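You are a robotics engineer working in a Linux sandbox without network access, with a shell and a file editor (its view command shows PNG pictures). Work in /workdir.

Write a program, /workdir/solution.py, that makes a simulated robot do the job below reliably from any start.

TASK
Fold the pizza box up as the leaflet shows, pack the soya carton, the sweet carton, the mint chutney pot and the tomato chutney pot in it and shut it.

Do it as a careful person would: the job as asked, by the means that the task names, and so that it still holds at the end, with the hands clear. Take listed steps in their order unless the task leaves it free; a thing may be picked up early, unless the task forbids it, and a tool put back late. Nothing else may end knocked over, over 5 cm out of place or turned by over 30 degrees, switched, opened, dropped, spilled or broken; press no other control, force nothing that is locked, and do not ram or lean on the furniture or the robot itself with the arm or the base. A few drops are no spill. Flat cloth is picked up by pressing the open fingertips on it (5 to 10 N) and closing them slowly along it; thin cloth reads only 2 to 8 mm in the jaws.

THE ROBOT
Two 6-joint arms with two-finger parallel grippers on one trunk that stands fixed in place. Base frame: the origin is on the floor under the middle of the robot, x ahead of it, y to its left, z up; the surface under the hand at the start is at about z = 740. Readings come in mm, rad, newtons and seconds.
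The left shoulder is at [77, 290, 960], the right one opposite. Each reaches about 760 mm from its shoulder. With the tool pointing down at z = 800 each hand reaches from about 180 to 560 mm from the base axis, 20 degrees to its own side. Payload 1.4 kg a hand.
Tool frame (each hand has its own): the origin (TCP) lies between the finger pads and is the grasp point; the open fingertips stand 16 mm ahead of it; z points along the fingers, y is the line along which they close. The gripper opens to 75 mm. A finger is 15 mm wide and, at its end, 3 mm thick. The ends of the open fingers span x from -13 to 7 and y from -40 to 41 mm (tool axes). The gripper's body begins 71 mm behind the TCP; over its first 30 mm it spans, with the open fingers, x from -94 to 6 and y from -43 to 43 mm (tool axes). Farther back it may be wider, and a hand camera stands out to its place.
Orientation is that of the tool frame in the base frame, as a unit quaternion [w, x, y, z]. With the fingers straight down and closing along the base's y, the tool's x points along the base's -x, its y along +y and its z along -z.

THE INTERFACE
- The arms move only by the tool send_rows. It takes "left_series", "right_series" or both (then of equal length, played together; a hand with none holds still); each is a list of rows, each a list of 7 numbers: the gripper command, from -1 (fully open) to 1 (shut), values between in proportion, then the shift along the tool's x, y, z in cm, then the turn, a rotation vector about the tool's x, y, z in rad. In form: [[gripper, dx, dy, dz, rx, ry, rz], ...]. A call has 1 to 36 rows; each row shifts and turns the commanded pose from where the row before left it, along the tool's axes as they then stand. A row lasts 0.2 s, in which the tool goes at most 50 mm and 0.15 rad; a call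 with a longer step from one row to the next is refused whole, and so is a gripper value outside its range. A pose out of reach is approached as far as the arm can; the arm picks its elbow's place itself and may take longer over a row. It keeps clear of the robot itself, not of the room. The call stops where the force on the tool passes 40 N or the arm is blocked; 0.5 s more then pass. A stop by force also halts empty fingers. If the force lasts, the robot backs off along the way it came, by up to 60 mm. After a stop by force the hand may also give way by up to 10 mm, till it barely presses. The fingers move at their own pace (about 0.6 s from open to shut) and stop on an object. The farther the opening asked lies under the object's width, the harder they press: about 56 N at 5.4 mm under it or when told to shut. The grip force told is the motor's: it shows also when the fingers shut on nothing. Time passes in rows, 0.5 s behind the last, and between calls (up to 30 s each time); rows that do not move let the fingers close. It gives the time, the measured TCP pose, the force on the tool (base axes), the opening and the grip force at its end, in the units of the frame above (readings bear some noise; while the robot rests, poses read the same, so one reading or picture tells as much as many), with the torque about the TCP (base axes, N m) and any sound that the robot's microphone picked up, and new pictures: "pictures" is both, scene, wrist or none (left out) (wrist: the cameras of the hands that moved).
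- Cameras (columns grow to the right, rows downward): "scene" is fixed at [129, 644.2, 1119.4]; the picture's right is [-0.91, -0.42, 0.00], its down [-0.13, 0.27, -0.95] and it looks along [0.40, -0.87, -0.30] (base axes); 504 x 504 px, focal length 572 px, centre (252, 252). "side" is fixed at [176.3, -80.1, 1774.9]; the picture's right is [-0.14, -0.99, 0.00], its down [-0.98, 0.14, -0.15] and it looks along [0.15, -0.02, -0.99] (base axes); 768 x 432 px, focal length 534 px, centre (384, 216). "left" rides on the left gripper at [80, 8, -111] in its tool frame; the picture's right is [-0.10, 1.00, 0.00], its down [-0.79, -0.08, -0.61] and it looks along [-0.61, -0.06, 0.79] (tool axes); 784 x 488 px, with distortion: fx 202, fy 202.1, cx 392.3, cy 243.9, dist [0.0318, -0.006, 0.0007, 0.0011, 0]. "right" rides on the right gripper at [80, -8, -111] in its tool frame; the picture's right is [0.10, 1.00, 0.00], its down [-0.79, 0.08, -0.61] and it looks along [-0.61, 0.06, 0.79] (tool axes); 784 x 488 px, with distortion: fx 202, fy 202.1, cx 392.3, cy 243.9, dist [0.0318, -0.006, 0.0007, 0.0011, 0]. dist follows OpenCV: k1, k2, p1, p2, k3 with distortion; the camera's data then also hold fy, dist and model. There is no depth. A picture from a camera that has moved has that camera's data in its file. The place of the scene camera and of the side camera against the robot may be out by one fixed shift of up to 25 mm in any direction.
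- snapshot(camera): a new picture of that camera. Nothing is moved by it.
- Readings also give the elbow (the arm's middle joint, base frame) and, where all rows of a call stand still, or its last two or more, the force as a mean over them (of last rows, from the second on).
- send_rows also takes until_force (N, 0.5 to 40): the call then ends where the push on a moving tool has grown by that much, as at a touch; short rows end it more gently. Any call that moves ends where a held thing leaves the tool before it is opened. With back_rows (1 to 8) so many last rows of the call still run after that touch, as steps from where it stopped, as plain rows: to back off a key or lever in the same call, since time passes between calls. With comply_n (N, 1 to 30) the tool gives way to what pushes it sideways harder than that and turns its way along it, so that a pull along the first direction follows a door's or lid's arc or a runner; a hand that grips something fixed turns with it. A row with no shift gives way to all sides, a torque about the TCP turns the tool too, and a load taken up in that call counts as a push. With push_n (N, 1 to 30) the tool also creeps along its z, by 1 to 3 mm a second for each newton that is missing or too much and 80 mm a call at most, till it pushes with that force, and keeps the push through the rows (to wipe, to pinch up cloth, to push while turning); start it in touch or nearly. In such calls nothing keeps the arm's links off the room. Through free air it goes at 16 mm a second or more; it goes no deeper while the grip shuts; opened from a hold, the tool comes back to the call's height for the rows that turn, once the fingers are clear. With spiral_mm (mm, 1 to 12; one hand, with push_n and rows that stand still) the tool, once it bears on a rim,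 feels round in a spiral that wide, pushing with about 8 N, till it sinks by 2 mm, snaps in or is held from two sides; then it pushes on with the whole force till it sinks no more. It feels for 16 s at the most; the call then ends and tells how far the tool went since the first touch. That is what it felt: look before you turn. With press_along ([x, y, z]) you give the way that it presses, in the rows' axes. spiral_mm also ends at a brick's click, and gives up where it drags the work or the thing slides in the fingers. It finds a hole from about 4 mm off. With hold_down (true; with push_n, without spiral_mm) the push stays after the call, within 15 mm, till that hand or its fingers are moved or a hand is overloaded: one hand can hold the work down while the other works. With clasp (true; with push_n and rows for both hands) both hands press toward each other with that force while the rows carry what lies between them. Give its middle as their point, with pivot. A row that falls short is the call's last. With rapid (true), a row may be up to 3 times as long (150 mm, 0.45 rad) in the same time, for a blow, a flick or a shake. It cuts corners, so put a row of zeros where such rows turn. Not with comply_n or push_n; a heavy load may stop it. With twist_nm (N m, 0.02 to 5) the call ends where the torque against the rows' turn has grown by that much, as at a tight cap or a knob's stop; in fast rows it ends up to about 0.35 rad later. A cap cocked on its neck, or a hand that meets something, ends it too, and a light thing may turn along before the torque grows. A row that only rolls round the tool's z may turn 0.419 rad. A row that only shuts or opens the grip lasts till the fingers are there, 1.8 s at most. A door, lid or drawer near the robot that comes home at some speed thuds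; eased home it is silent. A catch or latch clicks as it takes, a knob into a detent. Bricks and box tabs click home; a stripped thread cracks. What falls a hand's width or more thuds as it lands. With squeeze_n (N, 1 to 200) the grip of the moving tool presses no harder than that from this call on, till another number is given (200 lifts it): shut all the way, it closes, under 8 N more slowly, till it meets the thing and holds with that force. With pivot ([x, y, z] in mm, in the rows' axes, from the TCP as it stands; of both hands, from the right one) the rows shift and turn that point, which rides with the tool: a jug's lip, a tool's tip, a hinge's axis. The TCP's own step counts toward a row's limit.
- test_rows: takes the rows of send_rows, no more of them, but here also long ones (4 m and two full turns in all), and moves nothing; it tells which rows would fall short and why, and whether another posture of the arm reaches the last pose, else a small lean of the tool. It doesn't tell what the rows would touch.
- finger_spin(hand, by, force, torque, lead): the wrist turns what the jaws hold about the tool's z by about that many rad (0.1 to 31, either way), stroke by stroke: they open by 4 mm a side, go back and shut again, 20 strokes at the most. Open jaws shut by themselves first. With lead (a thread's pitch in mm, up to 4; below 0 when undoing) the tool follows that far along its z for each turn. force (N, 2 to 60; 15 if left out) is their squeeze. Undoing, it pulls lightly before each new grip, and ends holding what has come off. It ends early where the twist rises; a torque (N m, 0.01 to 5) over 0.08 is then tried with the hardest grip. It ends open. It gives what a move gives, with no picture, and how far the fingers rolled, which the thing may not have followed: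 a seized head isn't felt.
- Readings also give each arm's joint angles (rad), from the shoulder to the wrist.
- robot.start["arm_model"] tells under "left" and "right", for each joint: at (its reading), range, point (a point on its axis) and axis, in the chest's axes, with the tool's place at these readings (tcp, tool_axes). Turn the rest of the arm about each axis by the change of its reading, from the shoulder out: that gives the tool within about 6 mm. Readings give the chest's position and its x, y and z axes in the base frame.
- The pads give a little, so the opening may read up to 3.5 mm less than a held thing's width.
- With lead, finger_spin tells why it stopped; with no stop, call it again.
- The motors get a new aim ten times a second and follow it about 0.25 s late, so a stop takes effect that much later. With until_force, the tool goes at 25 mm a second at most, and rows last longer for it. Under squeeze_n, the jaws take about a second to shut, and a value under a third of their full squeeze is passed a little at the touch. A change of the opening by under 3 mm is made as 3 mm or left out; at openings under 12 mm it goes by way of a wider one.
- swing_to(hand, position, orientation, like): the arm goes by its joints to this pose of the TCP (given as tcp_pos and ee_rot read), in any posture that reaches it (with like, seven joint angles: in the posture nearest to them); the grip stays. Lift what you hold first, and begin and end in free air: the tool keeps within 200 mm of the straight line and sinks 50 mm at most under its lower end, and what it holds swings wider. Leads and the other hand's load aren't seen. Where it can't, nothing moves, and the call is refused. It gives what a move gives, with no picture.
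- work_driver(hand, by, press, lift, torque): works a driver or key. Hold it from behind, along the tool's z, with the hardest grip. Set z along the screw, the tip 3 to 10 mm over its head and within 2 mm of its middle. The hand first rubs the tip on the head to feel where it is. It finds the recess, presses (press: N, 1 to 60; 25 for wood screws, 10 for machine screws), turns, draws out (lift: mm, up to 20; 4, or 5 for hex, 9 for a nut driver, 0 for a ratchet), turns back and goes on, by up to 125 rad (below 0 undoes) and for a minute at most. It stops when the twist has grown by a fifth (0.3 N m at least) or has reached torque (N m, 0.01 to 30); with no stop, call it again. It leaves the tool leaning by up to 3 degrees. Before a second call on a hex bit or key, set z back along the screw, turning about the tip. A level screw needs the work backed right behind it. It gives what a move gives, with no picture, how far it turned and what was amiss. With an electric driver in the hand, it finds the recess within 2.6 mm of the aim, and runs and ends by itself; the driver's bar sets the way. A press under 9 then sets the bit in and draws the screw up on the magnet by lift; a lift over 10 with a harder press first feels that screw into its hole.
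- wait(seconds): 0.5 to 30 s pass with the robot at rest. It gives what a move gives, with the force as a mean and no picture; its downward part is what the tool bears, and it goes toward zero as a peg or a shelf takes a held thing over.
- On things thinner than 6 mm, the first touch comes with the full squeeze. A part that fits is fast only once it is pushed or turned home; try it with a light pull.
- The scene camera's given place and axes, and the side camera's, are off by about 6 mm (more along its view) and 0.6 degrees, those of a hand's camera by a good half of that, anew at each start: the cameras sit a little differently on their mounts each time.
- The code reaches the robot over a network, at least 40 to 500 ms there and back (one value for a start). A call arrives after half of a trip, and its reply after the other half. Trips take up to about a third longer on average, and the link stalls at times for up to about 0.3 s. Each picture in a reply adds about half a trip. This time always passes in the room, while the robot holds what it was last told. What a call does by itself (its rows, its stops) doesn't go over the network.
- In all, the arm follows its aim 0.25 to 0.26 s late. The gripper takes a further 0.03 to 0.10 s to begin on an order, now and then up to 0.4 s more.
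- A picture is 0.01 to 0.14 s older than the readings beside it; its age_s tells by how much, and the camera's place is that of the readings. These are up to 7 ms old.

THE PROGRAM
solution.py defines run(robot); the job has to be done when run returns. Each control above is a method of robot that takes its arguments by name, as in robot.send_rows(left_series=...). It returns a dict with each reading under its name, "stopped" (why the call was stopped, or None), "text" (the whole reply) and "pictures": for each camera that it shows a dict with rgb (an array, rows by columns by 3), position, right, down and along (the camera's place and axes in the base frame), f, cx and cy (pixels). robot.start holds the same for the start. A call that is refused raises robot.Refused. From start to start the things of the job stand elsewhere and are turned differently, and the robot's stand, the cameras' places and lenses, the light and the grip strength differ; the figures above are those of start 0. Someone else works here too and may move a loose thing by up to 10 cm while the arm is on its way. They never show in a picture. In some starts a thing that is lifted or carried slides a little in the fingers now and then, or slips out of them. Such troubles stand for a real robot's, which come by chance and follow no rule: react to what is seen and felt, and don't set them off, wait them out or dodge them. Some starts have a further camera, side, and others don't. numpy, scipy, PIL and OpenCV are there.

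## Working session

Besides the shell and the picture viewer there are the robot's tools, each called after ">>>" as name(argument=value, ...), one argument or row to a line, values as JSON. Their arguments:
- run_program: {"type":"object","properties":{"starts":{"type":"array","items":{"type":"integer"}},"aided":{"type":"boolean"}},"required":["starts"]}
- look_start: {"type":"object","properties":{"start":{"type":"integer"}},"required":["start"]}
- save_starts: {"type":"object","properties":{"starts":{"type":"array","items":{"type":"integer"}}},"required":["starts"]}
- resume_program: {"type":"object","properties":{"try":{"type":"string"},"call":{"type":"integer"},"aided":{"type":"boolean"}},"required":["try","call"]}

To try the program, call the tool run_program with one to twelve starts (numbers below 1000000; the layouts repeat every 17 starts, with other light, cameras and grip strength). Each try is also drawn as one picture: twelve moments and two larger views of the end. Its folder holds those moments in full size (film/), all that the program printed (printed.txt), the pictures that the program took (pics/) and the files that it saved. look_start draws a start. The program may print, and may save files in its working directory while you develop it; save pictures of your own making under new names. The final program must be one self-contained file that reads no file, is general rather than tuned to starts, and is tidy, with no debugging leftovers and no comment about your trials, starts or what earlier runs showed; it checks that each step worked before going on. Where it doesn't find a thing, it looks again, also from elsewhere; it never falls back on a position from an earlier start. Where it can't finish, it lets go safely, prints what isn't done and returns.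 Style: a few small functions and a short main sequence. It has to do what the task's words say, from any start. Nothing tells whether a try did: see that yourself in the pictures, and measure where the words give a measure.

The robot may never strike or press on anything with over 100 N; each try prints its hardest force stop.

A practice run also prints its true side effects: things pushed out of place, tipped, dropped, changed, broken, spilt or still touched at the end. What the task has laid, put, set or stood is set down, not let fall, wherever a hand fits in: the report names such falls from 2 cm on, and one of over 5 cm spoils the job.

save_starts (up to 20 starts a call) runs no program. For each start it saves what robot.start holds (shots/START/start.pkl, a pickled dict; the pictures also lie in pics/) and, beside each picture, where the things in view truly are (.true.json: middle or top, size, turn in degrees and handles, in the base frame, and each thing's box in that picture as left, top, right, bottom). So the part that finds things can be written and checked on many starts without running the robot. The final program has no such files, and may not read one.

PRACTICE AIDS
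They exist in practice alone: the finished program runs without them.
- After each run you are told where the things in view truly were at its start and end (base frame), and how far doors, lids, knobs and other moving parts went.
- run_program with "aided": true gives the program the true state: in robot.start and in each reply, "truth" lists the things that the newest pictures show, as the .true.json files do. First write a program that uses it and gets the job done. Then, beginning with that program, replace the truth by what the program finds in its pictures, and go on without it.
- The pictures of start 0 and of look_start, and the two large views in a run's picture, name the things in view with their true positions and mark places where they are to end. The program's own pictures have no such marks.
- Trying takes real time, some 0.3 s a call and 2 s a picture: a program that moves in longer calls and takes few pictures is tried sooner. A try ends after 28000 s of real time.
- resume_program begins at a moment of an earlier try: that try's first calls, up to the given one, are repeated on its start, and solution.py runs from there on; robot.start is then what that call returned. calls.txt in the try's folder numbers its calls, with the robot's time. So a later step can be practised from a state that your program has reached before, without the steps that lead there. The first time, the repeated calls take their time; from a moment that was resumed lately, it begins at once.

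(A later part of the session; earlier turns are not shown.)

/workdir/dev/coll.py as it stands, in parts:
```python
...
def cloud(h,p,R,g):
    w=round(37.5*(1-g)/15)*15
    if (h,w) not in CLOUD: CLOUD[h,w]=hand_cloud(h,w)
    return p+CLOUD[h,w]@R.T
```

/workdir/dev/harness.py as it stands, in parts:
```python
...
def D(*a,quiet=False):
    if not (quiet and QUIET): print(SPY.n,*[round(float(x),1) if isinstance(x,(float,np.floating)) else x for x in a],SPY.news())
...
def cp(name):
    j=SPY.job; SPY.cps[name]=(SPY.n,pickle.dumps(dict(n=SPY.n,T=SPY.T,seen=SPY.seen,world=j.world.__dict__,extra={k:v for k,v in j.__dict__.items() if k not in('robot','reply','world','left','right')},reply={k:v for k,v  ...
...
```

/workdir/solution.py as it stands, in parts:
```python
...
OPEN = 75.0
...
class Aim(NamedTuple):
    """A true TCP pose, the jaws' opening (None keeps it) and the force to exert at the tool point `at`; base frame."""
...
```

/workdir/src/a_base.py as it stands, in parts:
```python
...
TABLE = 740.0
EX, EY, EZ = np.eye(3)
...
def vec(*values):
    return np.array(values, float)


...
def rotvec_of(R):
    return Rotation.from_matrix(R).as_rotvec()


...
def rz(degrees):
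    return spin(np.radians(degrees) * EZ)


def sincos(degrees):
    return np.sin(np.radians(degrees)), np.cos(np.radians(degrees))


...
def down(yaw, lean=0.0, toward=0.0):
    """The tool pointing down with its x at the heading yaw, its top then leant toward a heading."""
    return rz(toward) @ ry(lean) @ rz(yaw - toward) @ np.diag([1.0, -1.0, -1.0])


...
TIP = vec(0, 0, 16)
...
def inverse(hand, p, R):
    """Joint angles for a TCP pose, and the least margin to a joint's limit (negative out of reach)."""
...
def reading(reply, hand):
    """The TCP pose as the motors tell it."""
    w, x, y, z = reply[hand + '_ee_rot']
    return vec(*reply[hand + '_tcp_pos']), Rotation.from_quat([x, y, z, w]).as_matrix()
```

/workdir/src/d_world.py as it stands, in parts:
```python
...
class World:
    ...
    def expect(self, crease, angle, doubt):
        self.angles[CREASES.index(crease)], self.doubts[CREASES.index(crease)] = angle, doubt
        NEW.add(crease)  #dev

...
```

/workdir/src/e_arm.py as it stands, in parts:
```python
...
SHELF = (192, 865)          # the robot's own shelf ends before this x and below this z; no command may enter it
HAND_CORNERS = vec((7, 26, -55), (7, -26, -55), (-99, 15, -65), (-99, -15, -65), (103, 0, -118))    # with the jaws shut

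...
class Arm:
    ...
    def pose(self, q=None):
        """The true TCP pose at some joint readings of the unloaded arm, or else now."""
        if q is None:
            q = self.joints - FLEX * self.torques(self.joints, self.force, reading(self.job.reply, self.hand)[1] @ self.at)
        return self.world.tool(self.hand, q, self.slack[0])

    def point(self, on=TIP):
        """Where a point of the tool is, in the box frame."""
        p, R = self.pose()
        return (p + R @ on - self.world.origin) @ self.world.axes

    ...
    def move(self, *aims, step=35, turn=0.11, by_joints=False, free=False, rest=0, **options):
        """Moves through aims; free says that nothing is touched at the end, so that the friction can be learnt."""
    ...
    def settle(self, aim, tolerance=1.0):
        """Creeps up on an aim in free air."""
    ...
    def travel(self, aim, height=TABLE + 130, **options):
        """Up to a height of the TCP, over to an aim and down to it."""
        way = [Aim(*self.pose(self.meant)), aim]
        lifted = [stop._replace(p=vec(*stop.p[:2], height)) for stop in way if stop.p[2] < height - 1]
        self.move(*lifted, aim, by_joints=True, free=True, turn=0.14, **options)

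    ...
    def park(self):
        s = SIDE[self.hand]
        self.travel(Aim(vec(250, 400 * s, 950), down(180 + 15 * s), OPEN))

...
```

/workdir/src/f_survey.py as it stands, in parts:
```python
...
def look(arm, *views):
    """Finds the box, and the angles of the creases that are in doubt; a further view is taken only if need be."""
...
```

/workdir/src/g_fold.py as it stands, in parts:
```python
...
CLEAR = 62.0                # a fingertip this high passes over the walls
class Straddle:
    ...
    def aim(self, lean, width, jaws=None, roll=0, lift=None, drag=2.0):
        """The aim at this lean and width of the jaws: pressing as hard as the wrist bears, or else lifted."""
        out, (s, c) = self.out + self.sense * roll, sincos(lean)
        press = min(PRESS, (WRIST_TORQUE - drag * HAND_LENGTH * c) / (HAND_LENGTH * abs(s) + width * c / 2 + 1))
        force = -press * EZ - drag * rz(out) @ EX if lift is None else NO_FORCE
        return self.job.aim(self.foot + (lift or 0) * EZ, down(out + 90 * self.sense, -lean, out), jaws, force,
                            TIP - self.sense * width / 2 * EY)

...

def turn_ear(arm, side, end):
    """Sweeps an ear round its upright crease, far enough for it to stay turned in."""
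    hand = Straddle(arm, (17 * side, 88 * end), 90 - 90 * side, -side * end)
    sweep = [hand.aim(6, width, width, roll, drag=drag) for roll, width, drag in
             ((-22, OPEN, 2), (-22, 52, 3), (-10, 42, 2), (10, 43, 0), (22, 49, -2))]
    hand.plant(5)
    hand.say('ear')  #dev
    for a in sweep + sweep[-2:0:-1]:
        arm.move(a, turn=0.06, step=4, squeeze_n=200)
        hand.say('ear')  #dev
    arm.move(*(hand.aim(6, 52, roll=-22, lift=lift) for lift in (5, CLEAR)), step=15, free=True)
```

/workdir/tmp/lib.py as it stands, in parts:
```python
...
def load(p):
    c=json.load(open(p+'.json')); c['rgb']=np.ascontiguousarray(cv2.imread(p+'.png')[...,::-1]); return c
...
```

```bash
cd /workdir && cat dev/harness.py dev/coll.py dev/x2.py dev/x1.py; cat pr; cat tmp/lib.py tmp/crop.py; ls runs | tail -5; ls runs/042_start13 runs/042_start13/film; ls start0/pics
```

```text
import pickle
np.set_printoptions(precision=1, suppress=True, linewidth=170)
AB={'right side':'side+','left side':'side-','right front ear':'fe+','left front ear':'fe-','right back ear':'be+','left back ear':'be-','front wall':'front','wall top':'top','inner wall':'inner','back wall':'back','right lid wing':'w+','left lid wing':'w-','lid flap':'flap'}
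class Spy:
    def __init__(s,robot): s.r=robot; s.start=robot.start; s.Refused=robot.Refused; s.n=0; s.T={}; s.seen={}; s.near=99; s.cps={}; s.log=[]; s.job=None; s.note(robot.start)
    def note(s,r):
        for t in r.get('truth') or []: s.T[t['name'].replace('pizza box ','')]=t
        s.log.append(dict(n=s.n,r={k:v for k,v in r.items() if k not in('pictures','text','arm_model')}))
        for k,v in r.items():
            if not (k.startswith(('left_','right_','chest','stop')) or 'allow a turn' in k or k in('t','text','truth','pictures','arm_model','taken')): print('  ##',s.n,k,':',str(v)[:160])
        if r.get('stopped'): print('  ## stopped',s.n,r['stopped'][11:90])
    def __getattr__(s,name):
        def f(**k):
            r=getattr(s.r,name)(**k); s.n+=1; s.note(r); return r
        return f
    def news(s):
        o=''
        for n,t in s.T.items():
            if 'now' in t and abs(s.seen.get(n,0)-t['now'])>=.8: s.seen[n]=t['now']; o+=f" {AB.get(n,n)}={t['now']:.0f}"
        b=s.T.get('pizza box')
        if b:
            v=np.r_[b['centre'][:2],b['centre'][2]-741,b['yaw']%360,b['tilt']]
            if abs(v-s.seen.get('box',0)).max()>1.3: s.seen['box']=v; o+=' box(%s)'%','.join('%.0f'%a for a in v)
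        if s.near<20: o+=f' near{s.near:.0f}'
        s.near=99; return o
SPY=None
def D(*a,quiet=False):
    if not (quiet and QUIET): print(SPY.n,*[round(float(x),1) if isinstance(x,(float,np.floating)) else x for x in a],SPY.news())
QUIET=True
def check_hands(arm,q):
    o=arm.job.left if arm.hand=='right' else arm.job.right; a,b=arm.pose(q),o.pose(o.meant)
    if np.linalg.norm(a[0]-b[0])<330:
        d=cKDTree(cloud(o.hand,*b,1-o.jaws/37.5)).query(cloud(arm.hand,*a,1-arm.jaws/37.5),distance_upper_bound=60)[0].min(); SPY.near=min(SPY.near,d)
        if d<5: print(f'  ## hands {d:.0f}',arm.hand,a[0])
def cp(name):
    j=SPY.job; SPY.cps[name]=(SPY.n,pickle.dumps(dict(n=SPY.n,T=SPY.T,seen=SPY.seen,world=j.world.__dict__,extra={k:v for k,v in j.__dict__.items() if k not in('robot','reply','world','left','right')},reply={k:v for k,v in j.reply.items() if k.startswith(('left','right'))},arms={a.hand:{k:v for k,v in a.__dict__.items() if k not in('job','world')} for a in(j.left,j.right)})))
def truepose(arm):
    W=arm.world; pic=arm.picture(); g=W.camera_at_box(pic,W.state)
    ch,_,sup=match_box(pic,g,np.diag(vec(8,8,8,.04,.04,.04)**2),W.angles,W.doubts,W.card_limit(pic)); pc,C=nudged(g,ch)
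    m,M=nudged(pic['mount'],W.state[SLOTS[arm.hand]][-6:]); R=C@M.T; return pc-R@m,R,sum(sup.values())
def peek(cam='side'):
    SPY.snapshot(camera=cam); D('peek')
def run(robot):
    global SPY
    SPY=Spy(robot); st=STATE and pickle.loads(STATE)
    if st: SPY.start={**st['reply'],**robot.start}
    j=SPY.job=Job(SPY)
    if st:
        SPY.n=st['n']; SPY.T={**st['T'],**SPY.T}; SPY.seen=st['seen']; j.world.__dict__.update(st['world']); j.__dict__.update(st['extra'])
        for a in(j.left,j.right): a.__dict__.update(st['arms'][a.hand])
    try: experiment(j)
    except Exception:
        import traceback,sys; e=sys.exc_info(); print('EXC',repr(e[1])[:150],[f'{f.name}:{f.lineno}' for f in traceback.extract_tb(e[2])][1:])
    D('end t=%.0f'%j.reply.get('t',0)); cp('end'); pickle.dump(SPY.cps,open('cps.pkl','wb')); pickle.dump(SPY.log,open('log.pkl','wb'))
    print('\n'*3000+' '*3000)
NEW=set()
from scipy.spatial import cKDTree
def hand_cloud(h,w):
    P=[]
    for H in np.arange(0,81,5.):
        x0=-5-H if H<=53 else max(-99,-58-(H-53)*2.3); t=3+min(H,62)*.31
        for x in np.linspace(x0,7,int((7-x0)/6)+2):
            tt=3+(t-3)*np.clip((x-x0)/25+H/100,0,1)
            for s in(1,-1): P+=[(x,s*w/2,16-H),(x,s*(w/2+tt),16-H)]
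    for x in np.linspace(-94,6,13):
        for y in np.linspace(-45,45,12): P+=[(x,y,-71),(x,y,-101)]
    for z in np.arange(-100,-215,-8):
        for a in np.arange(0,6.28,.3): r=30 if z>-140 else 40; P.append((-44+r*np.cos(a),r*np.sin(a),z))
    for x in np.arange(-10,80,6): P.append((x,8*SIDE[h],-122))
    for d in np.random.default_rng(0).normal(size=(40,3)): P.append([88,8*SIDE[h],-118]+15*d/np.linalg.norm(d))
    return np.array(P)
CLOUD={}
def cloud(h,p,R,g):
    w=round(37.5*(1-g)/15)*15
    if (h,w) not in CLOUD: CLOUD[h,w]=hand_cloud(h,w)
    return p+CLOUD[h,w]@R.T
def experiment(j):
    for s,e in ((1,-1),(-1,-1),(1,1),(-1,1)):
        look(j.right); turn_ear(j.right,s,e); j.world.expect(('front' if e<0 else 'back')+' ear'+'+-'[s<0],80,9)
    look(j.right); cp('ears'); peek()
def experiment(j):
    begin(j); survey(j,j.right,False); j.right.park(); survey(j,j.left); j.left.park(); cp('cal')
    for s,m in ((1,'+'),(-1,'-')):
        f=Fold(j.right,'side'+m,(86.5*s,10),90-90*s,50); f.hover(57); foot=f.bite()
        f.first_lift(foot)
        for i in range(4):
            f.stroke(foot,33)
            if j.right.width<30: break
        f.leave(foot,33); j.world.expect(f.crease,60,15); f.hover(30); cp('up'+m)
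#!/bin/bash
cd /workdir; d=$(ls -d runs/*|tail -${1:-1}|head -1); echo $d; grep -v '^\s*$' $d/printed.txt | cut -c1-330
import glob,json,pickle,time,sys,os
os.chdir('/workdir')
for f in sorted(glob.glob('/workdir/src/[a-z]_*.py')): exec(compile(open(f).read(),f,'exec'))
np.set_printoptions(precision=1,suppress=True,linewidth=170)
def load(p):
    c=json.load(open(p+'.json')); c['rgb']=np.ascontiguousarray(cv2.imread(p+'.png')[...,::-1]); return c
def draw(W,pic,pose=None):
    im=np.ascontiguousarray(pic['rgb'][...,::-1]); pose=pose or W.camera_at_box(pic,W.state)
    for u in project(pic,pose,silhouette(W.angles,pose[0])[2]):
        if np.isfinite(u).all(): cv2.circle(im,tuple((u*8).round().astype(int)),5,(255,0,0),-1,cv2.LINE_AA,3)
    return im
def D(*a,**k): pass
def check_hands(*a): pass
class Mock:
    def __init__(s,r): s.start=r
def restore(run,name):
    d=glob.glob(f'runs/{run:03d}_*')[0]; st=pickle.loads(pickle.load(open(d+'/cps.pkl','rb'))[name][1]); j=Job(Mock(st['reply'])); j.world.__dict__.update(st['world']); j.__dict__.update(st['extra'])
    for a in(j.left,j.right): a.__dict__.update(st['arms'][a.hand])
    return j
NEW=set()
import sys,glob,cv2,numpy as np
d=glob.glob(f'/workdir/runs/{int(sys.argv[1]):03d}_*')[0]; cam=sys.argv[2]; x0,y0,x1,y1,k,cols=map(int,sys.argv[3:9])
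fs=sorted(glob.glob(d+f'/pics/*_{cam}.png'))
if len(sys.argv)>9: fs=[fs[int(i)] for i in sys.argv[9].split(',')]
I=[cv2.resize(cv2.imread(f)[y0:y1,x0:x1],None,fx=k/10,fy=k/10,interpolation=cv2.INTER_CUBIC) for f in fs]
while len(I)%cols: I.append(I[0]*0)
cv2.imwrite('/workdir/tmp/a.png',np.vstack([np.hstack(I[i:i+cols]) for i in range(0,len(I),cols)])); print(len(fs))
038_start13
039_start13
040_start13
041_start13
042_start13
runs/042_start13:
calls.txt
cps.pkl
film
film.png
log.pkl
pics
printed.txt
solution.py

runs/042_start13/film:
00_203s.png
01_228s.png
02_242s.png
03_270s.png
04_302s.png
05_318s.png
06_356s.png
07_376s.png
08_417s.png
09_463s.png
10_489s.png
11_537s.png
000_left.json
000_left.png
000_right.json
000_right.png
000_scene.json
000_scene.png
000_side.json
000_side.png
```

View /workdir/start0/pics/000_side.png

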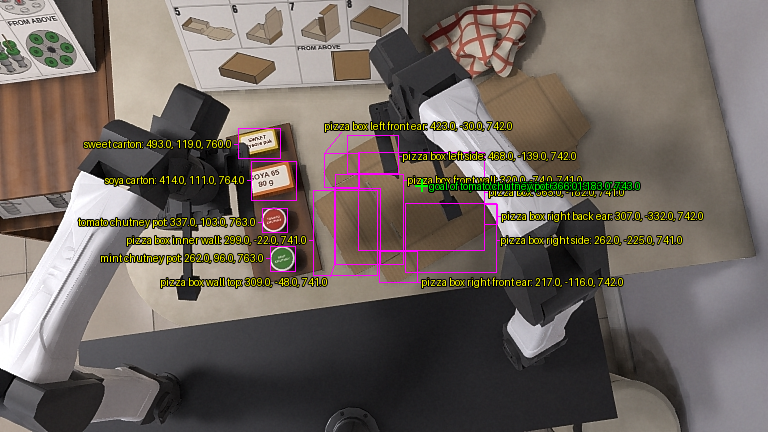

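```bash
cd /workdir && python3 - <<'E'
import json,glob
f=sorted(glob.glob('shots/13/pics/*side.true.json')+glob.glob('shots/13/*side*.true.json')+glob.glob('shots/13/pics/*scene.true.json'))
print(f)
for t in json.load(open(f[0])) if isinstance(json.load(open(f[0])),list) else json.load(open(f[0])).values(): print(str(t)[:330])
E
ls tmp; ls pics | head -30
```

```text
['shots/13/pics/000_scene.true.json', 'shots/13/pics/000_side.true.json']
0.0
[{'name': 'pizza box', 'centre': [392.0, -180.0, 741.0], 'size': [173.0, 183.0, 3.0], 'yaw': -172.0, 'tilt': 0, 'foot_top_z': [740.0, 743.0], 'box': [221, 274, 322, 309]}, {'name': 'soya carton', 'centre': [381.0, 186.0, 764.0], 'size': [100.0, 52.0, 32.0], 'yaw': -101.0, 'tilt': 0, 'foot_top_z': [748.0, 780.0], 'box': [149, 324
a.png
a.py
b.py
c.py
cal.pkl
crop.py
d.py
e.py
f.py
flex.pkl
ft.py
g.py
h.py
left.npz
lg.py
lib.py
m0.png
m1.png
mont.py
mont2.py
mont3.py
r.py
right.npz
s.py
t1.py
t2.py
t3.py
```

View /workdir/runs/041_start13/film.png

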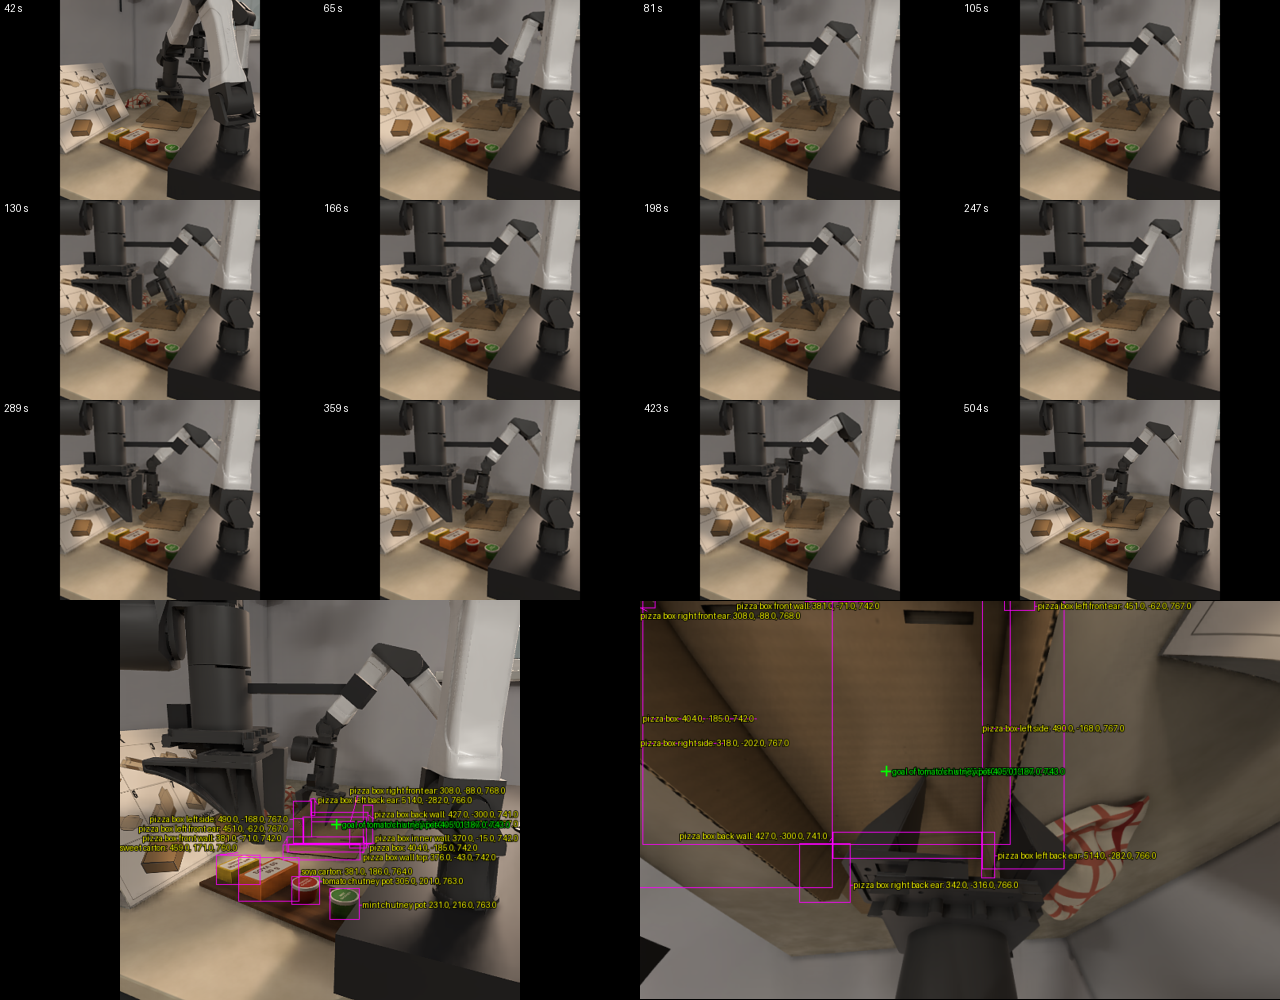

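```bash
cd /workdir && cat > tmp/geo.py <<'E'
exec(open('/workdir/tmp/lib.py').read()); exec(open('/workdir/dev/coll.py').read())
def base(p,R,box):
    A=rz(box[2]); return vec(box[0],box[1],TABLE)+A@p, A@R
def marg(h,tip,R,box):
    p,Rb=base(vec(*tip)-R@TIP,R,box); return inverse(h,p,Rb)[1]
def cl(h,tip,R,w): return cloud(h,vec(*tip)-R@TIP,R,1-w/37.5)
def clear(a,b): return cKDTree(a).query(b)[0].min()
def shelf(c,box):
    q=vec(box[0],box[1],TABLE)+c@rz(box[2]).T; m=q[:,2]<865
    return (q[m,0]-192).min() if m.any() else 99
def earpath(s,e,r=42,a0=-35,a1=118,z=24,n=7):
    return [vec(86.5*s-s*r*sincos(a)[0],88.2*e+e*r*sincos(a)[1],z) for a in np.linspace(a0,a1,n)]
E
cat > tmp/a.py <<'E'
exec(open('/workdir/tmp/geo.py').read())
import itertools
boxes=[(390,-190,184),(380,-183,189)]
for e,(hh,ph) in ((-1,('right','left')),(1,('left','right'))):
  for hy,hl in ((50,25),(55,28),(40,25)):
    HR=down(-90*e,hl,-90*e); H=cl(hh,(0,-e*hy,3),HR,75); T=cKDTree(H)
    print(hh,hy,hl,'margin',[round(marg(hh,(0,-e*hy,3),HR,b),2) for b in boxes],'minz cam',H[-40:,2].min().round())
    if hy!=50: continue
    for s in (1,-1):
        res=[]
        for yaw,lean,tw in itertools.product(range(-180,180,15),(0,10,20,30),range(-180,180,30)):
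            if lean==0 and tw: continue
            R=down(yaw,lean,tw); P=earpath(s,e)
            m=min(marg(ph,p+dz*EZ,R,b) for p in P for b in boxes for dz in (0,50))
            if m<0.1: continue
            C=[cl(ph,p,R,0) for p in P]
            d=min(T.query(c)[0].min() for c in C[-2:]); sh=min(shelf(c,boxes[1]) for c in C[:3])
            top=C[0][(C[0][:,2]<55)]; ext=np.hypot(*(top[:,:2]-P[0][:2]).T).max()
            res.append((min(m*100,d,sh+20,30)-ext/2,yaw,lean,tw,round(m,2),round(d),round(sh),round(ext)))
        for r in sorted(res)[::-1][:5]: print('  ',ph,s,r[1:])
E
python3 tmp/a.py
```

```text
right 50 25 margin [np.float64(0.49), np.float64(0.42)] minz cam 73.0
   left 1 (0, 10, -60, np.float64(0.54), 29, 38, 30)
   left 1 (30, 10, -30, np.float64(0.34), 28, 13, 30)
   left 1 (15, 20, -60, np.float64(0.63), 44, 12, 36)
   left 1 (-15, 20, -90, np.float64(0.77), 32, 44, 36)
   left 1 (15, 10, -60, np.float64(0.59), 30, 27, 35)
   left -1 (0, 20, -30, np.float64(0.47), 32, 102, 26)
   left -1 (-15, 20, -60, np.float64(0.31), 39, 116, 26)
   left -1 (15, 20, -30, np.float64(0.59), 33, 106, 26)
   left -1 (0, 20, -60, np.float64(0.42), 44, 116, 30)
   left -1 (30, 20, -30, np.float64(0.58), 35, 116, 30)
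right 55 28 margin [np.float64(0.44), np.float64(0.37)] minz cam 66.0
right 40 25 margin [np.float64(0.52), np.float64(0.45)] minz cam 73.0
left 50 25 margin [np.float64(0.78), np.float64(0.93)] minz cam 73.0
   right 1 (-75, 10, -30, np.float64(0.45), 31, 41, 28)
   right 1 (-60, 10, 0, np.float64(0.49), 34, 45, 30)
   right 1 (0, 10, 60, np.float64(0.66), 29, 79, 30)
   right 1 (45, 30, 60, np.float64(0.5), 30, 18, 32)
   right 1 (-60, 10, -30, np.float64(0.49), 27, 45, 27)
   right -1 (0, 20, 30, np.float64(0.85), 32, 152, 26)
   right -1 (15, 20, 60, np.float64(0.59), 39, 176, 26)
   right -1 (-15, 20, 30, np.float64(0.85), 33, 149, 26)
   right -1 (0, 20, 60, np.float64(0.57), 44, 170, 30)
   right -1 (-30, 20, 30, np.float64(0.85), 35, 156, 30)
left 55 28 margin [np.float64(0.91), np.float64(1.05)] minz cam 66.0
left 40 25 margin [np.float64(0.69), np.float64(0.85)] minz cam 73.0
```

```bash
cd /workdir && python3 - <<'E'
s=open('src/g_fold.py').read()
s=s[:s.index('def turn_ear')].rstrip()+'\n\n\n'
open('src/g_fold.py','w').write(s)
open('src/h_two.py','w').write('''# ---------------------------------------------------------------- folding with both hands

def come_down(arm, point, R, jaws, height=CLEAR + 10):
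    """Brings the fingertips straight down to a point of the box frame, without touching anything."""
    high, low = arm.job.aim((point[0], point[1], height), R, jaws), arm.job.aim(point, R, jaws)
    arm.travel(high, squeeze_n=200)
    arm.settle(high, 2)
    arm.move(low, step=15, free=True)
    arm.settle(low, 2)


def pin(arm, x, y, R, jaws=OPEN, press=20.0):
    """Holds the box's floor down on the table with the fingertips."""
    come_down(arm, (x, y, 11), R, jaws)
    arm.move(arm.job.aim((x, y, 0.5), R), arm.job.aim((x, y, 2.5), R, force=-press * EZ), step=4)


def unpin(arm):
    p, R = arm.pose()
    arm.move(Aim(p, R), Aim(p + 8 * EZ, R), step=4)
    arm.move(Aim(p + 90 * EZ, R), step=20, free=True)


def sweep_ear(arm, side, end):
    """Sweeps an ear round its upright crease, far enough for it to stay turned in."""
    R = down(0, 20, 50 * end)
    arc = [(side * (86.5 - 42 * s), end * (88.2 + 42 * c), 24) for s, c in map(sincos, np.arange(-45, 121, 15))]
    come_down(arm, arc[0], R, 0)
    for a in (arc[1:5], arc[5:8], arc[8:10], arc[10:]):  #dev
        arm.move(*(arm.job.aim(point, R) for point in a), step=8)  #dev
        D('ear', arm.point() - a[-1], arm.job.left.point(), arm.job.right.point())  #dev
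    arm.move(*(arm.job.aim(point, R) for point in arc[-2:-6:-1]), step=10)
    arm.move(arm.job.aim(vec(*arc[-5]) + 60 * EZ, R), step=15, free=True)


def turn_ears(holder, pusher, end):
    pin(holder, 0, -50 * end, down(-90 * end, 25, -90 * end))
    D('pin', holder.point(), holder.job.reply[holder.hand + '_force'])  #dev
    for side in (-1, 1):
        sweep_ear(pusher, side, end)
    pusher.park()
    unpin(holder)
''')
E
grep -n "truth" dev/*.py | head; grep -v '^\s*$' runs/041_start13/printed.txt | head -12 | cut -c1-200; sed -n 195,203p runs/041_start13/calls.txt | cut -c1-150
cat > dev/x2.py <<'E'
def experiment(j):
    look(j.right); turn_ears(j.right,j.left,-1)
    for m in '+-': j.world.expect('front ear'+m,70,9); j.world.expect('side'+m,84,5)
    look(j.right); cp('fe'); j.right.park(); turn_ears(j.left,j.right,1); j.left.park()
    for m in '+-': j.world.expect('back ear'+m,70,9); j.world.expect('side'+m,84,5)
    look(j.right); cp('ears')
E
./mk x2 41 sides
```

```text
dev/fit0.py:55:def truth_box(run):
dev/fit0.py:59:        for t in l['r'].get('truth') or []: T[t['name']]=t
dev/harness.py:7:        for t in r.get('truth') or []: s.T[t['name'].replace('pizza box ','')]=t
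dev/harness.py:10:            if not (k.startswith(('left_','right_','chest','stop')) or 'allow a turn' in k or k in('t','text','truth','pictures','arm_model','taken')): print('  ##',s.n,k,':',str(v)[:160])
dev/x.py:29:        for t in r.get('truth') or []: s.th[t['name'].replace('pizza box ','')]=t
dev/x.py:32:            if not (k.startswith(('left_','right_','chest','stopped')) or 'allow a turn' in k or k in('t','text','truth','pictures','arm_model','taken')):
dev/x.py:40:                if any(t['name']=='pizza box' for t in s.r['truth']): break
dev/x.py:87:        T={t['name'].replace('pizza box ',''):t for t in s.r.get('truth') or []}; b=T.get('pizza box'); o=''
97 look 112 [ 390.9 -180.7  186.7] {'side+': 86} 
105 close [8.1 2.  0.9] [73.7  1.6 -0.4] w 65.6 8 F 23  side-=1 box(401,-178,0,188,0)
107 first [8.7 4.1 2. ] [69.2  3.6 21.2] w 63.5 13 F 22  side-=26
110 look 109 [ 392.6 -180.7  186.3] {'side+': 86, 'side-': 7}  side-=7
119 close [3.4 0.5 0.9] [71.2  0.5  0.5] w 67.8 13 F 23  side-=9
120 lean [7.  3.8 2.5] [55.2  3.  31.3] w 56.2 8 F 18  side-=48 box(397,-178,0,188,0)
121 close [7.2 4.  2.2] [55.1  3.4 31.6] w 56.2 7 F 19 
124 look 111 [ 387.5 -180.7  186.6] {'side+': 86, 'side-': 24}  side-=22 box(395,-179,1,188,0)
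134 close [3.2 1.5 0.5] [72.1  1.4  0.7] w 68.9 11 F 25 
  ## 135 stops so far : 1, the hardest at 40 N
  ## stopped stopped in row 11 (right hand): the force on the tool passed its limit at 40 N (the readings are from after the stop); the commanded pose is now the measured one
  ## 136 stops so far : 1, the hardest at 40 N
195 376.6 s send_rows
196 379.7 s send_rows
197 380.7 s send_rows
198 382.9 s send_rows
199 386.4 s send_rows
200 388.2 s send_rows
201 391.1 s send_rows
202 392.9 s send_rows
203 393.9 s send_rows
041_start13 200
```

>>> resume_program(
  try="041_start13",
  call=200,
  aided=true,
)

```text
start 13: the program ran to its end; ended at 439 s after 29 calls; force stops 0; side effects: snack box is still touched; snack box right front ear is still touched; picture: runs/043_start13/film.png
truly, at the start (base frame, mm): pizza box middle [392.0, -180.0, 741.0], turned -172.0 degrees; soya carton middle [381.0, 186.0, 764.0], turned -101.0 degrees; pizza box inside top [393.0, -182.0, 743.0], turned -172.0 degrees; sweet carton middle [459.0, 171.0, 760.0], turned -101.0 degrees; mint chutney pot middle [231.0, 216.0, 763.0], turned -101.0 degrees; tomato chutney pot middle [305.0, 201.0, 763.0], turned -101.0 degrees; snack board middle [344.0, 194.0, 744.0], turned -101.0 degrees; pizza box right front ear middle [266.0, -79.0, 741.0], turned to -0.0 degrees (shut 90.0, open 0.0); pizza box right side middle [282.0, -195.0, 741.0], turned to 0.0 degrees (shut 90.0, open 0.0); pizza box inner wall middle [369.0, -9.0, 741.0], turned to 0.0 degrees (shut 90.0, open 0.0); pizza box front wall middle [376.0, -64.0, 741.0], turned to -0.0 degrees (shut 90.0, open 0.0); pizza box wall top middle [373.0, -36.0, 741.0], turned to -0.0 degrees (shut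 90.0, open 0.0); pizza box right back ear middle [298.0, -310.0, 741.0], turned to 0.0 degrees (shut 90.0, open 0.0); pizza box left front ear middle [487.0, -48.0, 741.0], turned to -0.0 degrees (shut 90.0, open 0.0); pizza box back wall middle [408.0, -296.0, 741.0], turned to -0.0 degrees (shut 90.0, open 0.0); pizza box left side middle [503.0, -165.0, 741.0], turned to 0.0 degrees (shut 90.0, open 0.0)
truly, at the end (base frame, mm): pizza box middle [378.0, -183.0, 741.0], turned -171.0 degrees; soya carton middle [381.0, 186.0, 764.0], turned -101.0 degrees; pizza box inside top [378.0, -185.0, 743.0], turned -171.0 degrees; sweet carton middle [459.0, 171.0, 760.0], turned -101.0 degrees; mint chutney pot middle [231.0, 216.0, 763.0], turned -101.0 degrees; tomato chutney pot middle [305.0, 201.0, 763.0], turned -101.0 degrees; pizza box right front ear middle [279.0, -80.0, 766.0], turned to 5.5 degrees (shut 90.0, open 0.0); pizza box back wall middle [396.0, -299.0, 741.0], turned to 0.0 degrees (shut 90.0, open 0.0); pizza box left side middle [467.0, -169.0, 766.0], turned to 83.2 degrees (shut 90.0, open 0.0); pizza box left back ear middle [486.0, -284.0, 766.0], turned to -3.7 degrees (shut 90.0, open 0.0); pizza box right side middle [294.0, -197.0, 767.0], turned to 94.0 degrees (shut 90.0, open 0.0); pizza box right back ear middle [308.0, -312.0, 767.0], turned to -9.0 degrees (shut 90.0, open 0.0); pizza box front wall middle [360.0, -68.0, 742.0], turned to 0.5 degrees (shut 90.0, open 0.0); pizza box wall top middle [355.0, -40.0, 742.0], turned to 1.1 degrees (shut 90.0, open 0.0); pizza box inner wall middle [351.0, -12.0, 743.0], turned to 1.2 degrees (shut 90.0, open 0.0); pizza box lid middle [414.0, -409.0, 741.0], turned to -0.0 degrees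 (shut 90.0, open 0.0)
truly, parts that move: pizza box right front ear turns from 90 (shut) to 0 (open) degrees: -0 at the start, -8.9 to 7.1 on the way, 5.5 at the end; pizza box right side turns from 90 (shut) to 0 (open) degrees: 0 at the start, 0 to 94 on the way, 94 at the end; pizza box inner wall turns from 90 (shut) to 0 (open) degrees: 0 at the start, 0 to 1.2 on the way, 1.2 at the end; pizza box front wall turns from 90 (shut) to 0 (open) degrees: -0 at the start, -5.5 to 0.5 on the way, 0.5 at the end; pizza box wall top turns from 90 (shut) to 0 (open) degrees: -0 at the start, -0 to 3.5 on the way, 1.1 at the end; pizza box right back ear turns from 90 (shut) to 0 (open) degrees: 0 at the start, -9 to 0 on the way, -9 at the end; pizza box left front ear turns from 90 (shut) to 0 (open) degrees: -0 at the start, -3.7 to 23.1 on the way, 8.3 at the end; pizza box back wall turns from 90 (shut) to 0 (open) degrees: -0 at the start, -0 to 1.2 on the way, 0 at the end
```

```bash
cd /workdir && ./pr
```

```text
runs/043_start13
201 look 129 [ 371.9 -186.6  187.8] 
207 pin [-6.8 50.3  5.8] [2.1, 0.0, 21.2] 
218 ear [-7.   0.4  0.8] [ -82.6 -128.4   24.8] [-6.2 50.7  5.7]  fe-=19 side-=94
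219 ear [-25.6 -18.    0.6] [ -75.7 -127.2   24.6] [-6.  50.8  5.8]  front=-2 top=2 fe-=22 side-=99
220 ear [-27.9 -38.5   0.8] [ -72.4 -126.7   24.8] [-5.7 51.   5.8]  front=-4 top=3 fe-=23 back=1 side-=102
221 ear [-28.1 -39.3   1.3] [ -78.3 -106.5   25.3] [-5.4 51.1  5.8]  inner=1 front=-6 side-=106
  ## 228 left hand out of reach, approached as far as the arm can : row 5 (row 5: the arm would meet the robot's body; short by 35.0 mm and 0.14 rad)
EXC Stopped('the left hand was stopped: None') ['experiment:956', 'turn_ears:874', 'sweep_ear:862', 'come_down:842', 'move:615']
229 end t=438  fe+=6 side+=94 front=0 top=1 fe-=8 back=0 side-=83 box(378,-183,0,189,0)
```

View /workdir/runs/043_start13/film.png

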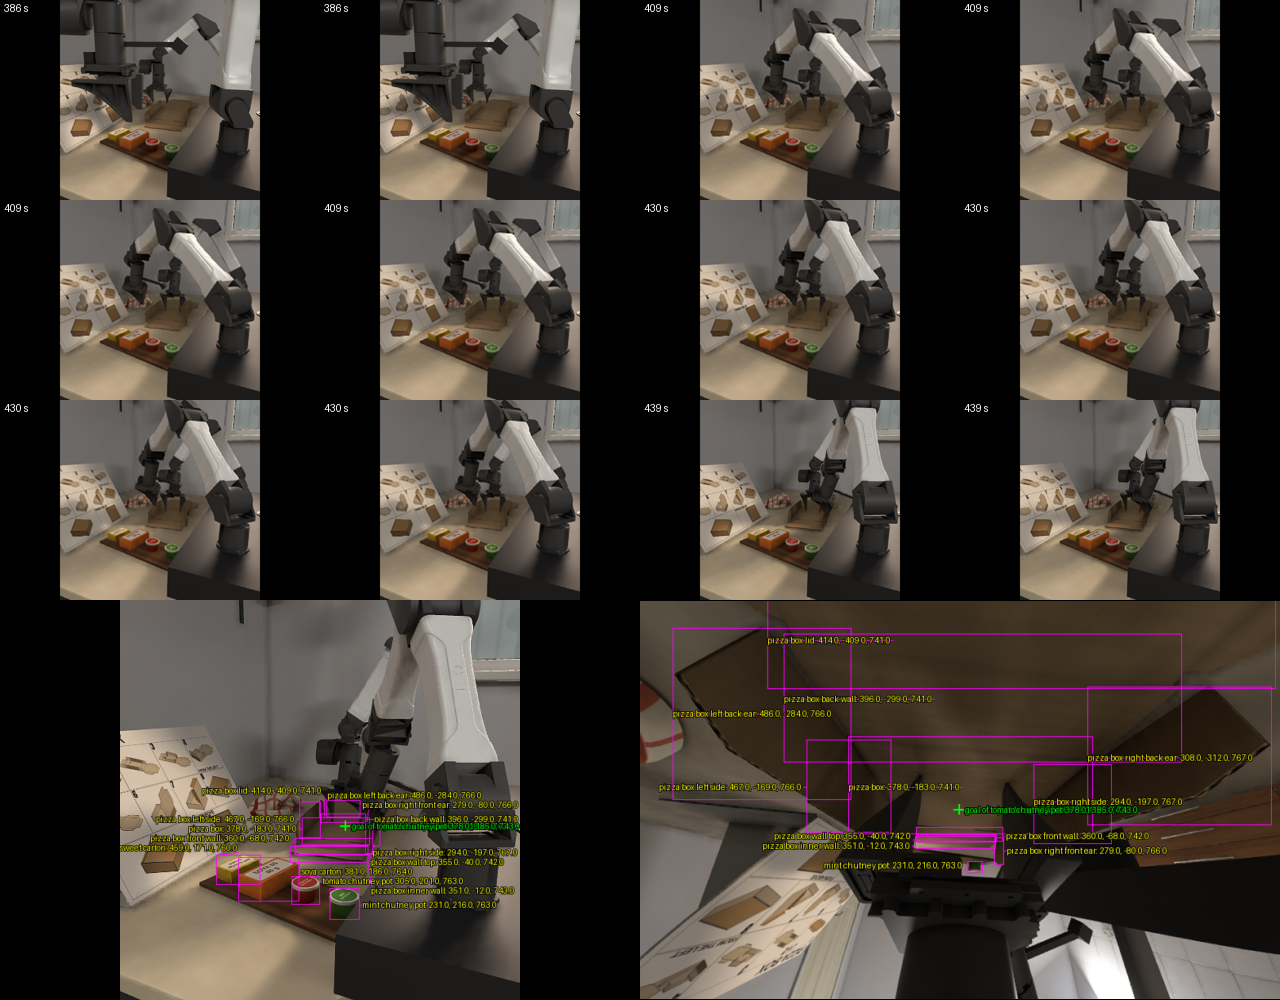

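```bash
cd /workdir && cat > dev/x3.py <<'E'
import re
def experiment(j):
    a=j.left; out=[]
    p0,R0=reading(j.reply,'left')
    def row(pa,Ra,pb,Rb): return [1.0,*((pb-pa)@Ra/10).tolist(),*rotvec_of(Ra.T@Rb).tolist()]
    for y,z in ((-70,764),(-70,810),(100,764)):
      for yaw,lean,tw in ((180,0,0),(180,20,130),(180,20,180),(180,20,90),(135,20,130),(90,20,90),(90,0,0),(90,20,180),(45,10,90)):
        R=down(yaw,lean,tw); A=vec(380,y,z)-R@TIP; B=vec(180,y,z)-R@TIP
        r=j.robot.r.test_rows(left_series=[row(p0,R0,A,R),row(A,R,B,R)])
        t=r['text']; m=re.findall(r'short by ([\d.]+) mm',t)
        if not out: print(t[:600])
        out.append(1)
        c=cloud('left',B,R,1); k=c[:,2]<865
        print(y,z,(yaw,lean,tw),m,'body' in t,'model',round(192-c[k,0].min()),'cam',(B+R@vec(88,8,-118)).round())
E
./mk x3 41 sides
```

```text
041_start13 200
```

>>> resume_program(
  try="041_start13",
  call=200,
)

```text
start 13: the program ran to its end; ended at 396 s after 27 calls; force stops 0; side effects: none; picture: runs/044_start13/film.png
truly, at the start (base frame, mm): pizza box middle [392.0, -180.0, 741.0], turned -172.0 degrees; soya carton middle [381.0, 186.0, 764.0], turned -101.0 degrees; pizza box inside top [393.0, -182.0, 743.0], turned -172.0 degrees; sweet carton middle [459.0, 171.0, 760.0], turned -101.0 degrees; mint chutney pot middle [231.0, 216.0, 763.0], turned -101.0 degrees; tomato chutney pot middle [305.0, 201.0, 763.0], turned -101.0 degrees; snack board middle [344.0, 194.0, 744.0], turned -101.0 degrees; pizza box right front ear middle [266.0, -79.0, 741.0], turned to -0.0 degrees (shut 90.0, open 0.0); pizza box right side middle [282.0, -195.0, 741.0], turned to 0.0 degrees (shut 90.0, open 0.0); pizza box inner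 wall middle [369.0, -9.0, 741.0], turned to 0.0 degrees (shut 90.0, open 0.0); pizza box front wall middle [376.0, -64.0, 741.0], turned to -0.0 degrees (shut 90.0, open 0.0); pizza box wall top middle [373.0, -36.0, 741.0], turned to -0.0 degrees (shut 90.0, open 0.0); pizza box right back ear middle [298.0, -310.0, 741.0], turned to 0.0 degrees (shut 90.0, open 0.0); pizza box left front ear middle [487.0, -48.0, 741.0], turned to -0.0 degrees (shut 90.0, open 0.0); pizza box back wall middle [408.0, -296.0, 741.0], turned to -0.0 degrees (shut 90.0, open 0.0); pizza box left side middle [503.0, -165.0, 741.0], turned to 0.0 degrees (shut 90.0, open 0.0)
truly, at the end (base frame, mm): pizza box middle [380.0, -183.0, 742.0], turned -171.0 degrees; soya carton middle [381.0, 186.0, 764.0], turned -101.0 degrees; pizza box inside top [381.0, -184.0, 743.0], turned -171.0 degrees; sweet carton middle [459.0, 171.0, 760.0], turned -101.0 degrees; mint chutney pot middle [231.0, 216.0, 763.0], turned -101.0 degrees; tomato chutney pot middle [305.0, 201.0, 763.0], turned -101.0 degrees; pizza box left side middle [469.0, -169.0, 766.0], turned to 83.1 degrees (shut 90.0, open 0.0); pizza box left back ear middle [488.0, -284.0, 766.0], turned to -3.7 degrees (shut 90.0, open 0.0); pizza box left front ear middle [453.0, -53.0, 766.0], turned to -3.7 degrees (shut 90.0, open 0.0); pizza box back wall middle [398.0, -298.0, 742.0], turned to 0.0 degrees (shut 90.0, open 0.0); pizza box right side middle [293.0, -196.0, 767.0], turned to 85.3 degrees (shut 90.0, open 0.0); pizza box front wall middle [363.0, -67.0, 742.0], turned to 0.1 degrees (shut 90.0, open 0.0); pizza box wall top middle [358.0, -39.0, 742.0], turned to -0.0 degrees (shut 90.0, open 0.0); pizza box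 right back ear middle [306.0, -311.0, 766.0], turned to -9.0 degrees (shut 90.0, open 0.0); pizza box right front ear middle [271.0, -81.0, 766.0], turned to -8.9 degrees (shut 90.0, open 0.0); pizza box inner wall middle [354.0, -12.0, 742.0], turned to -0.0 degrees (shut 90.0, open 0.0)
truly, parts that move: pizza box right front ear turns from 90 (shut) to 0 (open) degrees: -0 at the start, -8.9 to -0 on the way, -8.9 at the end; pizza box right side turns from 90 (shut) to 0 (open) degrees: 0 at the start, 0 to 85.3 on the way, 85.3 at the end; pizza box inner wall turns from 90 (shut) to 0 (open) degrees: 0 at the start, 0 to 0 on the way, -0 at the end; pizza box front wall turns from 90 (shut) to 0 (open) degrees: -0 at the start, -0 to 0.1 on the way, 0.1 at the end; pizza box wall top turns from 90 (shut) to 0 (open) degrees: -0 at the start, -0 to -0 on the way, -0 at the end; pizza box right back ear turns from 90 (shut) to 0 (open) degrees: 0 at the start, -9 to 0 on the way, -9 at the end; pizza box left front ear turns from 90 (shut) to 0 (open) degrees: -0 at the start, -3.7 to -0 on the way, -3.7 at the end; pizza box back wall turns from 90 (shut) to 0 (open) degrees: -0 at the start, -0 to -0 on the way, 0 at the end
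```

```bash
cd /workdir && ./pr
```

```text
runs/044_start13
left hand would fall short: row 1, 2 (row 1: the arm would meet the other arm; short by 65.0 mm and 0.052 rad; another posture of the arm reaches the last pose)
-70 764 (180, 0, 0) ['65.0'] False model 19 cam [ 92. -62. 898.]
-70 764 (180, 20, 130) ['30.0'] False model 139 cam [ 65. -30. 868.]
-70 764 (180, 20, 180) ['70.0'] False model 155 cam [ 51. -62. 860.]
-70 764 (180, 20, 90) ['196.0'] False model 19 cam [ 92. -17. 887.]
-70 764 (135, 20, 130) ['47.0'] False model 109 cam [ 97.  29. 860.]
-70 764 (90, 20, 90) ['56.0'] False model 57 cam [188.  59. 860.]
-70 764 (90, 0, 0) ['123.0'] False model 57 cam [188.  18. 898.]
-70 764 (90, 20, 180) ['74.0'] True model 94 cam [142.  18. 893.]
-70 764 (45, 10, 90) ['77.0'] False model 110 cam [248.   9. 886.]
-70 810 (180, 0, 0) ['73.0'] False model 19 cam [ 92. -62. 944.]
-70 810 (180, 20, 130) ['9.0'] False model 32 cam [ 65. -30. 914.]
-70 810 (180, 20, 180) ['53.0'] False model 39 cam [ 51. -62. 906.]
-70 810 (180, 20, 90) ['12.0'] False model 19 cam [ 92. -17. 933.]
-70 810 (135, 20, 130) ['39.0'] False model 45 cam [ 97.  29. 906.]
-70 810 (90, 20, 90) ['41.0'] False model 34 cam [188.  59. 906.]
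-70 810 (90, 0, 0) ['110.0'] False model 30 cam [188.  18. 944.]
-70 810 (90, 20, 180) ['69.0'] True model 55 cam [142.  18. 939.]
-70 810 (45, 10, 90) ['53.0'] False model 58 cam [248.   9. 932.]
100 764 (180, 0, 0) [] False model 19 cam [ 92. 108. 898.]
100 764 (180, 20, 130) ['98.0'] True model 139 cam [ 65. 140. 868.]
100 764 (180, 20, 180) ['126.0'] True model 155 cam [ 51. 108. 860.]
100 764 (180, 20, 90) [] False model 19 cam [ 92. 153. 887.]
100 764 (135, 20, 130) ['81.0'] True model 109 cam [ 97. 199. 860.]
100 764 (90, 20, 90) ['49.0'] True model 57 cam [188. 229. 860.]
100 764 (90, 0, 0) ['49.0'] True model 57 cam [188. 188. 898.]
100 764 (90, 20, 180) ['74.0'] True model 94 cam [142. 188. 893.]
100 764 (45, 10, 90) ['93.0'] True model 110 cam [248. 179. 886.]
200 end t=388 
```

```bash
cd /workdir && sed -i 's/(103, 0, -118))    # with/(103, 0, -100))    # with/' src/e_arm.py && python3 - <<'E'
s=open('src/h_two.py').read()
a=s.index('def sweep_ear'); b=s.index('def turn_ears')
s=s[:a]+'''# Stations of a finger that sweeps an ear: angle round the crease, height, and the hand's yaw, lean and heading of the lean.
# It begins low, as a push on the ear's top would tip the side in and jam the ear on the panel under it.
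EAR_SWEEP = {-1: vec((-50, 10, 0, 20, 90), (40, 10, 0, 20, 90), (75, 30, 0, 22, 55), (125, 32, 0, 22, 55)),
             1: vec((-50, 10, 90, 28, 48), (40, 10, 90, 28, 48), (75, 30, 50, 22, 65), (125, 32, 10, 20, 80))}


def ear_station(side, end, angle):
    _, z, yaw, lean, toward = (np.interp(angle, EAR_SWEEP[side][:, 0], column) for column in EAR_SWEEP[side].T)
    s, c = sincos(angle)
    return vec(side * (86.5 - 46 * s), end * (88.2 + 46 * c), z), down(end * yaw, lean, end * toward)


def sweep_ear(arm, side, end):
    """Sweeps an ear round its upright crease, far enough for it to stay turned in."""
    way = [ear_station(side, end, angle) for angle in np.arange(-50, 126, 12.5)]
    come_down(arm, *way[0], 0)
    for a in (way[1:6], way[6:8], way[8:11], way[11:13], way[13:]):  #dev
        arm.move(*(arm.job.aim(*station) for station in a), step=8)  #dev
        D('ear', arm.point() - a[-1][0], arm.job.left.point(), arm.job.right.point())  #dev
    arm.move(*(arm.job.aim(*station) for station in way[-2:8:-1]), step=10)
    arm.move(arm.job.aim(way[9][0] + 55 * EZ, way[9][1]), step=15, free=True)


'''+s[b:]
s=s.replace("    come_down(arm, (x, y, 11), R, jaws)\n","    come_down(arm, (x, y, 11), R, jaws)\n    D('pin0', arm.point())  #dev\n")
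open('src/h_two.py','w').write(s)
E
cat > tmp/a.py <<'E'
exec(open('/workdir/tmp/geo.py').read())
boxes=[(390,-190,184),(372,-187,188)]
for e,(hh,ph) in ((-1,('right','left')),(1,('left','right'))):
    H=cl(hh,(0,-e*50,3),down(-90*e,25,-90*e),75)
    for s in (-1,1):
        W=[ear_station(s,e,a) for a in np.arange(-50,126,25)]
        print(ph,s,'m',np.array([min(marg(ph,p+dz*EZ,R,b) for b in boxes for dz in (0,60)) for p,R in W])*10,'d',np.array([clear(H,cl(ph,p,R,0)) for p,R in W]).round(),'sh',np.array([shelf(cl(ph,p,R,0),boxes[1]) for p,R in W]).round())
E
python3 tmp/a.py; ./mk x2 41 sides
```

```text
left -1 m [-12.1  -2.3   4.    5.6   7.    8.1   7.6   5.6] d [115. 118. 116. 109.  97.  78.  59.  41.] sh [178. 160. 140. 122. 101.  78.  80.  90.]
left 1 m [11.  10.6 10.6 11.  11.4  9.   8.2  7.6] d [82. 81. 75. 61. 46. 44. 41. 37.] sh [-41. -27.  -9.  11.  34.  28.  21. 106.]
right -1 m [1.6 2.4 3.3 4.1 5.6 8.1 8.4 8.5] d [115. 118. 116. 109.  97.  78.  59.  41.] sh [229. 215. 196. 176. 152. 118. 119. 124.]
right 1 m [0.6 0.3 0.6 1.3 4.1 7.7 7.9 7.6] d [82. 81. 75. 61. 46. 44. 41. 37.] sh [-10.   7.  27.  45.  76.  85.  67. 122.]
041_start13 200
```

```bash
cd /workdir && python3 - <<'E'
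s=open('src/h_two.py').read()
a=s.index('# Stations of a finger')
s=s[:a]+'''def sweep_ear(arm, side, end):
    """Sweeps an ear round its upright crease, far enough for it to stay turned in."""
    R = down(0, 22, 45 * end) if side < 0 else down(0, 18, 90 * end)
    way = [vec(side * (86.5 - 46 * s), end * (88.2 + 46 * c), 31) for s, c in map(sincos, np.arange(-50, 126, 12.5))]
    way[0] = way[0] + (10 * side * (side > 0), 8 * end, 0)
    come_down(arm, way[0], R, 0)
    for a in (way[1:6], way[6:8], way[8:11], way[11:13], way[13:]):  #dev
        arm.move(*(arm.job.aim(station, R) for station in a), step=8)  #dev
        D('ear', arm.point() - a[-1], arm.job.left.point(), arm.job.right.point())  #dev
    arm.move(*(arm.job.aim(station, R) for station in way[-2:8:-1]), step=10)
    arm.move(arm.job.aim(way[9] + 55 * EZ, R), step=15, free=True)


def turn_ear(holder, pusher, side, end):
    """One hand pins the floor and props the side, which would else tip in and jam the ear; the other turns the ear."""
    pin(holder, 32 * side, -50 * end, down(-90 * end, 25, -90 * end))
    D('pin', holder.point(), holder.job.reply[holder.hand + '_force'])  #dev
    sweep_ear(pusher, side, end)
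    unpin(holder)
'''
open('src/h_two.py','w').write(s)
E
cat > dev/x2.py <<'E'
def experiment(j):
    look(j.right)
    for s in (-1,1): turn_ear(j.right,j.left,s,-1)
    j.left.park()
    for m in '+-': j.world.expect('front ear'+m,70,9); j.world.expect('side'+m,84,5)
    look(j.right); cp('fe'); j.right.park()
    for s in (-1,1): turn_ear(j.left,j.right,s,1)
    j.left.park()
    for m in '+-': j.world.expect('back ear'+m,70,9); j.world.expect('side'+m,84,5)
    look(j.right); cp('ears')
E
./mk x2 41 sides
```

```text
041_start13 200
```

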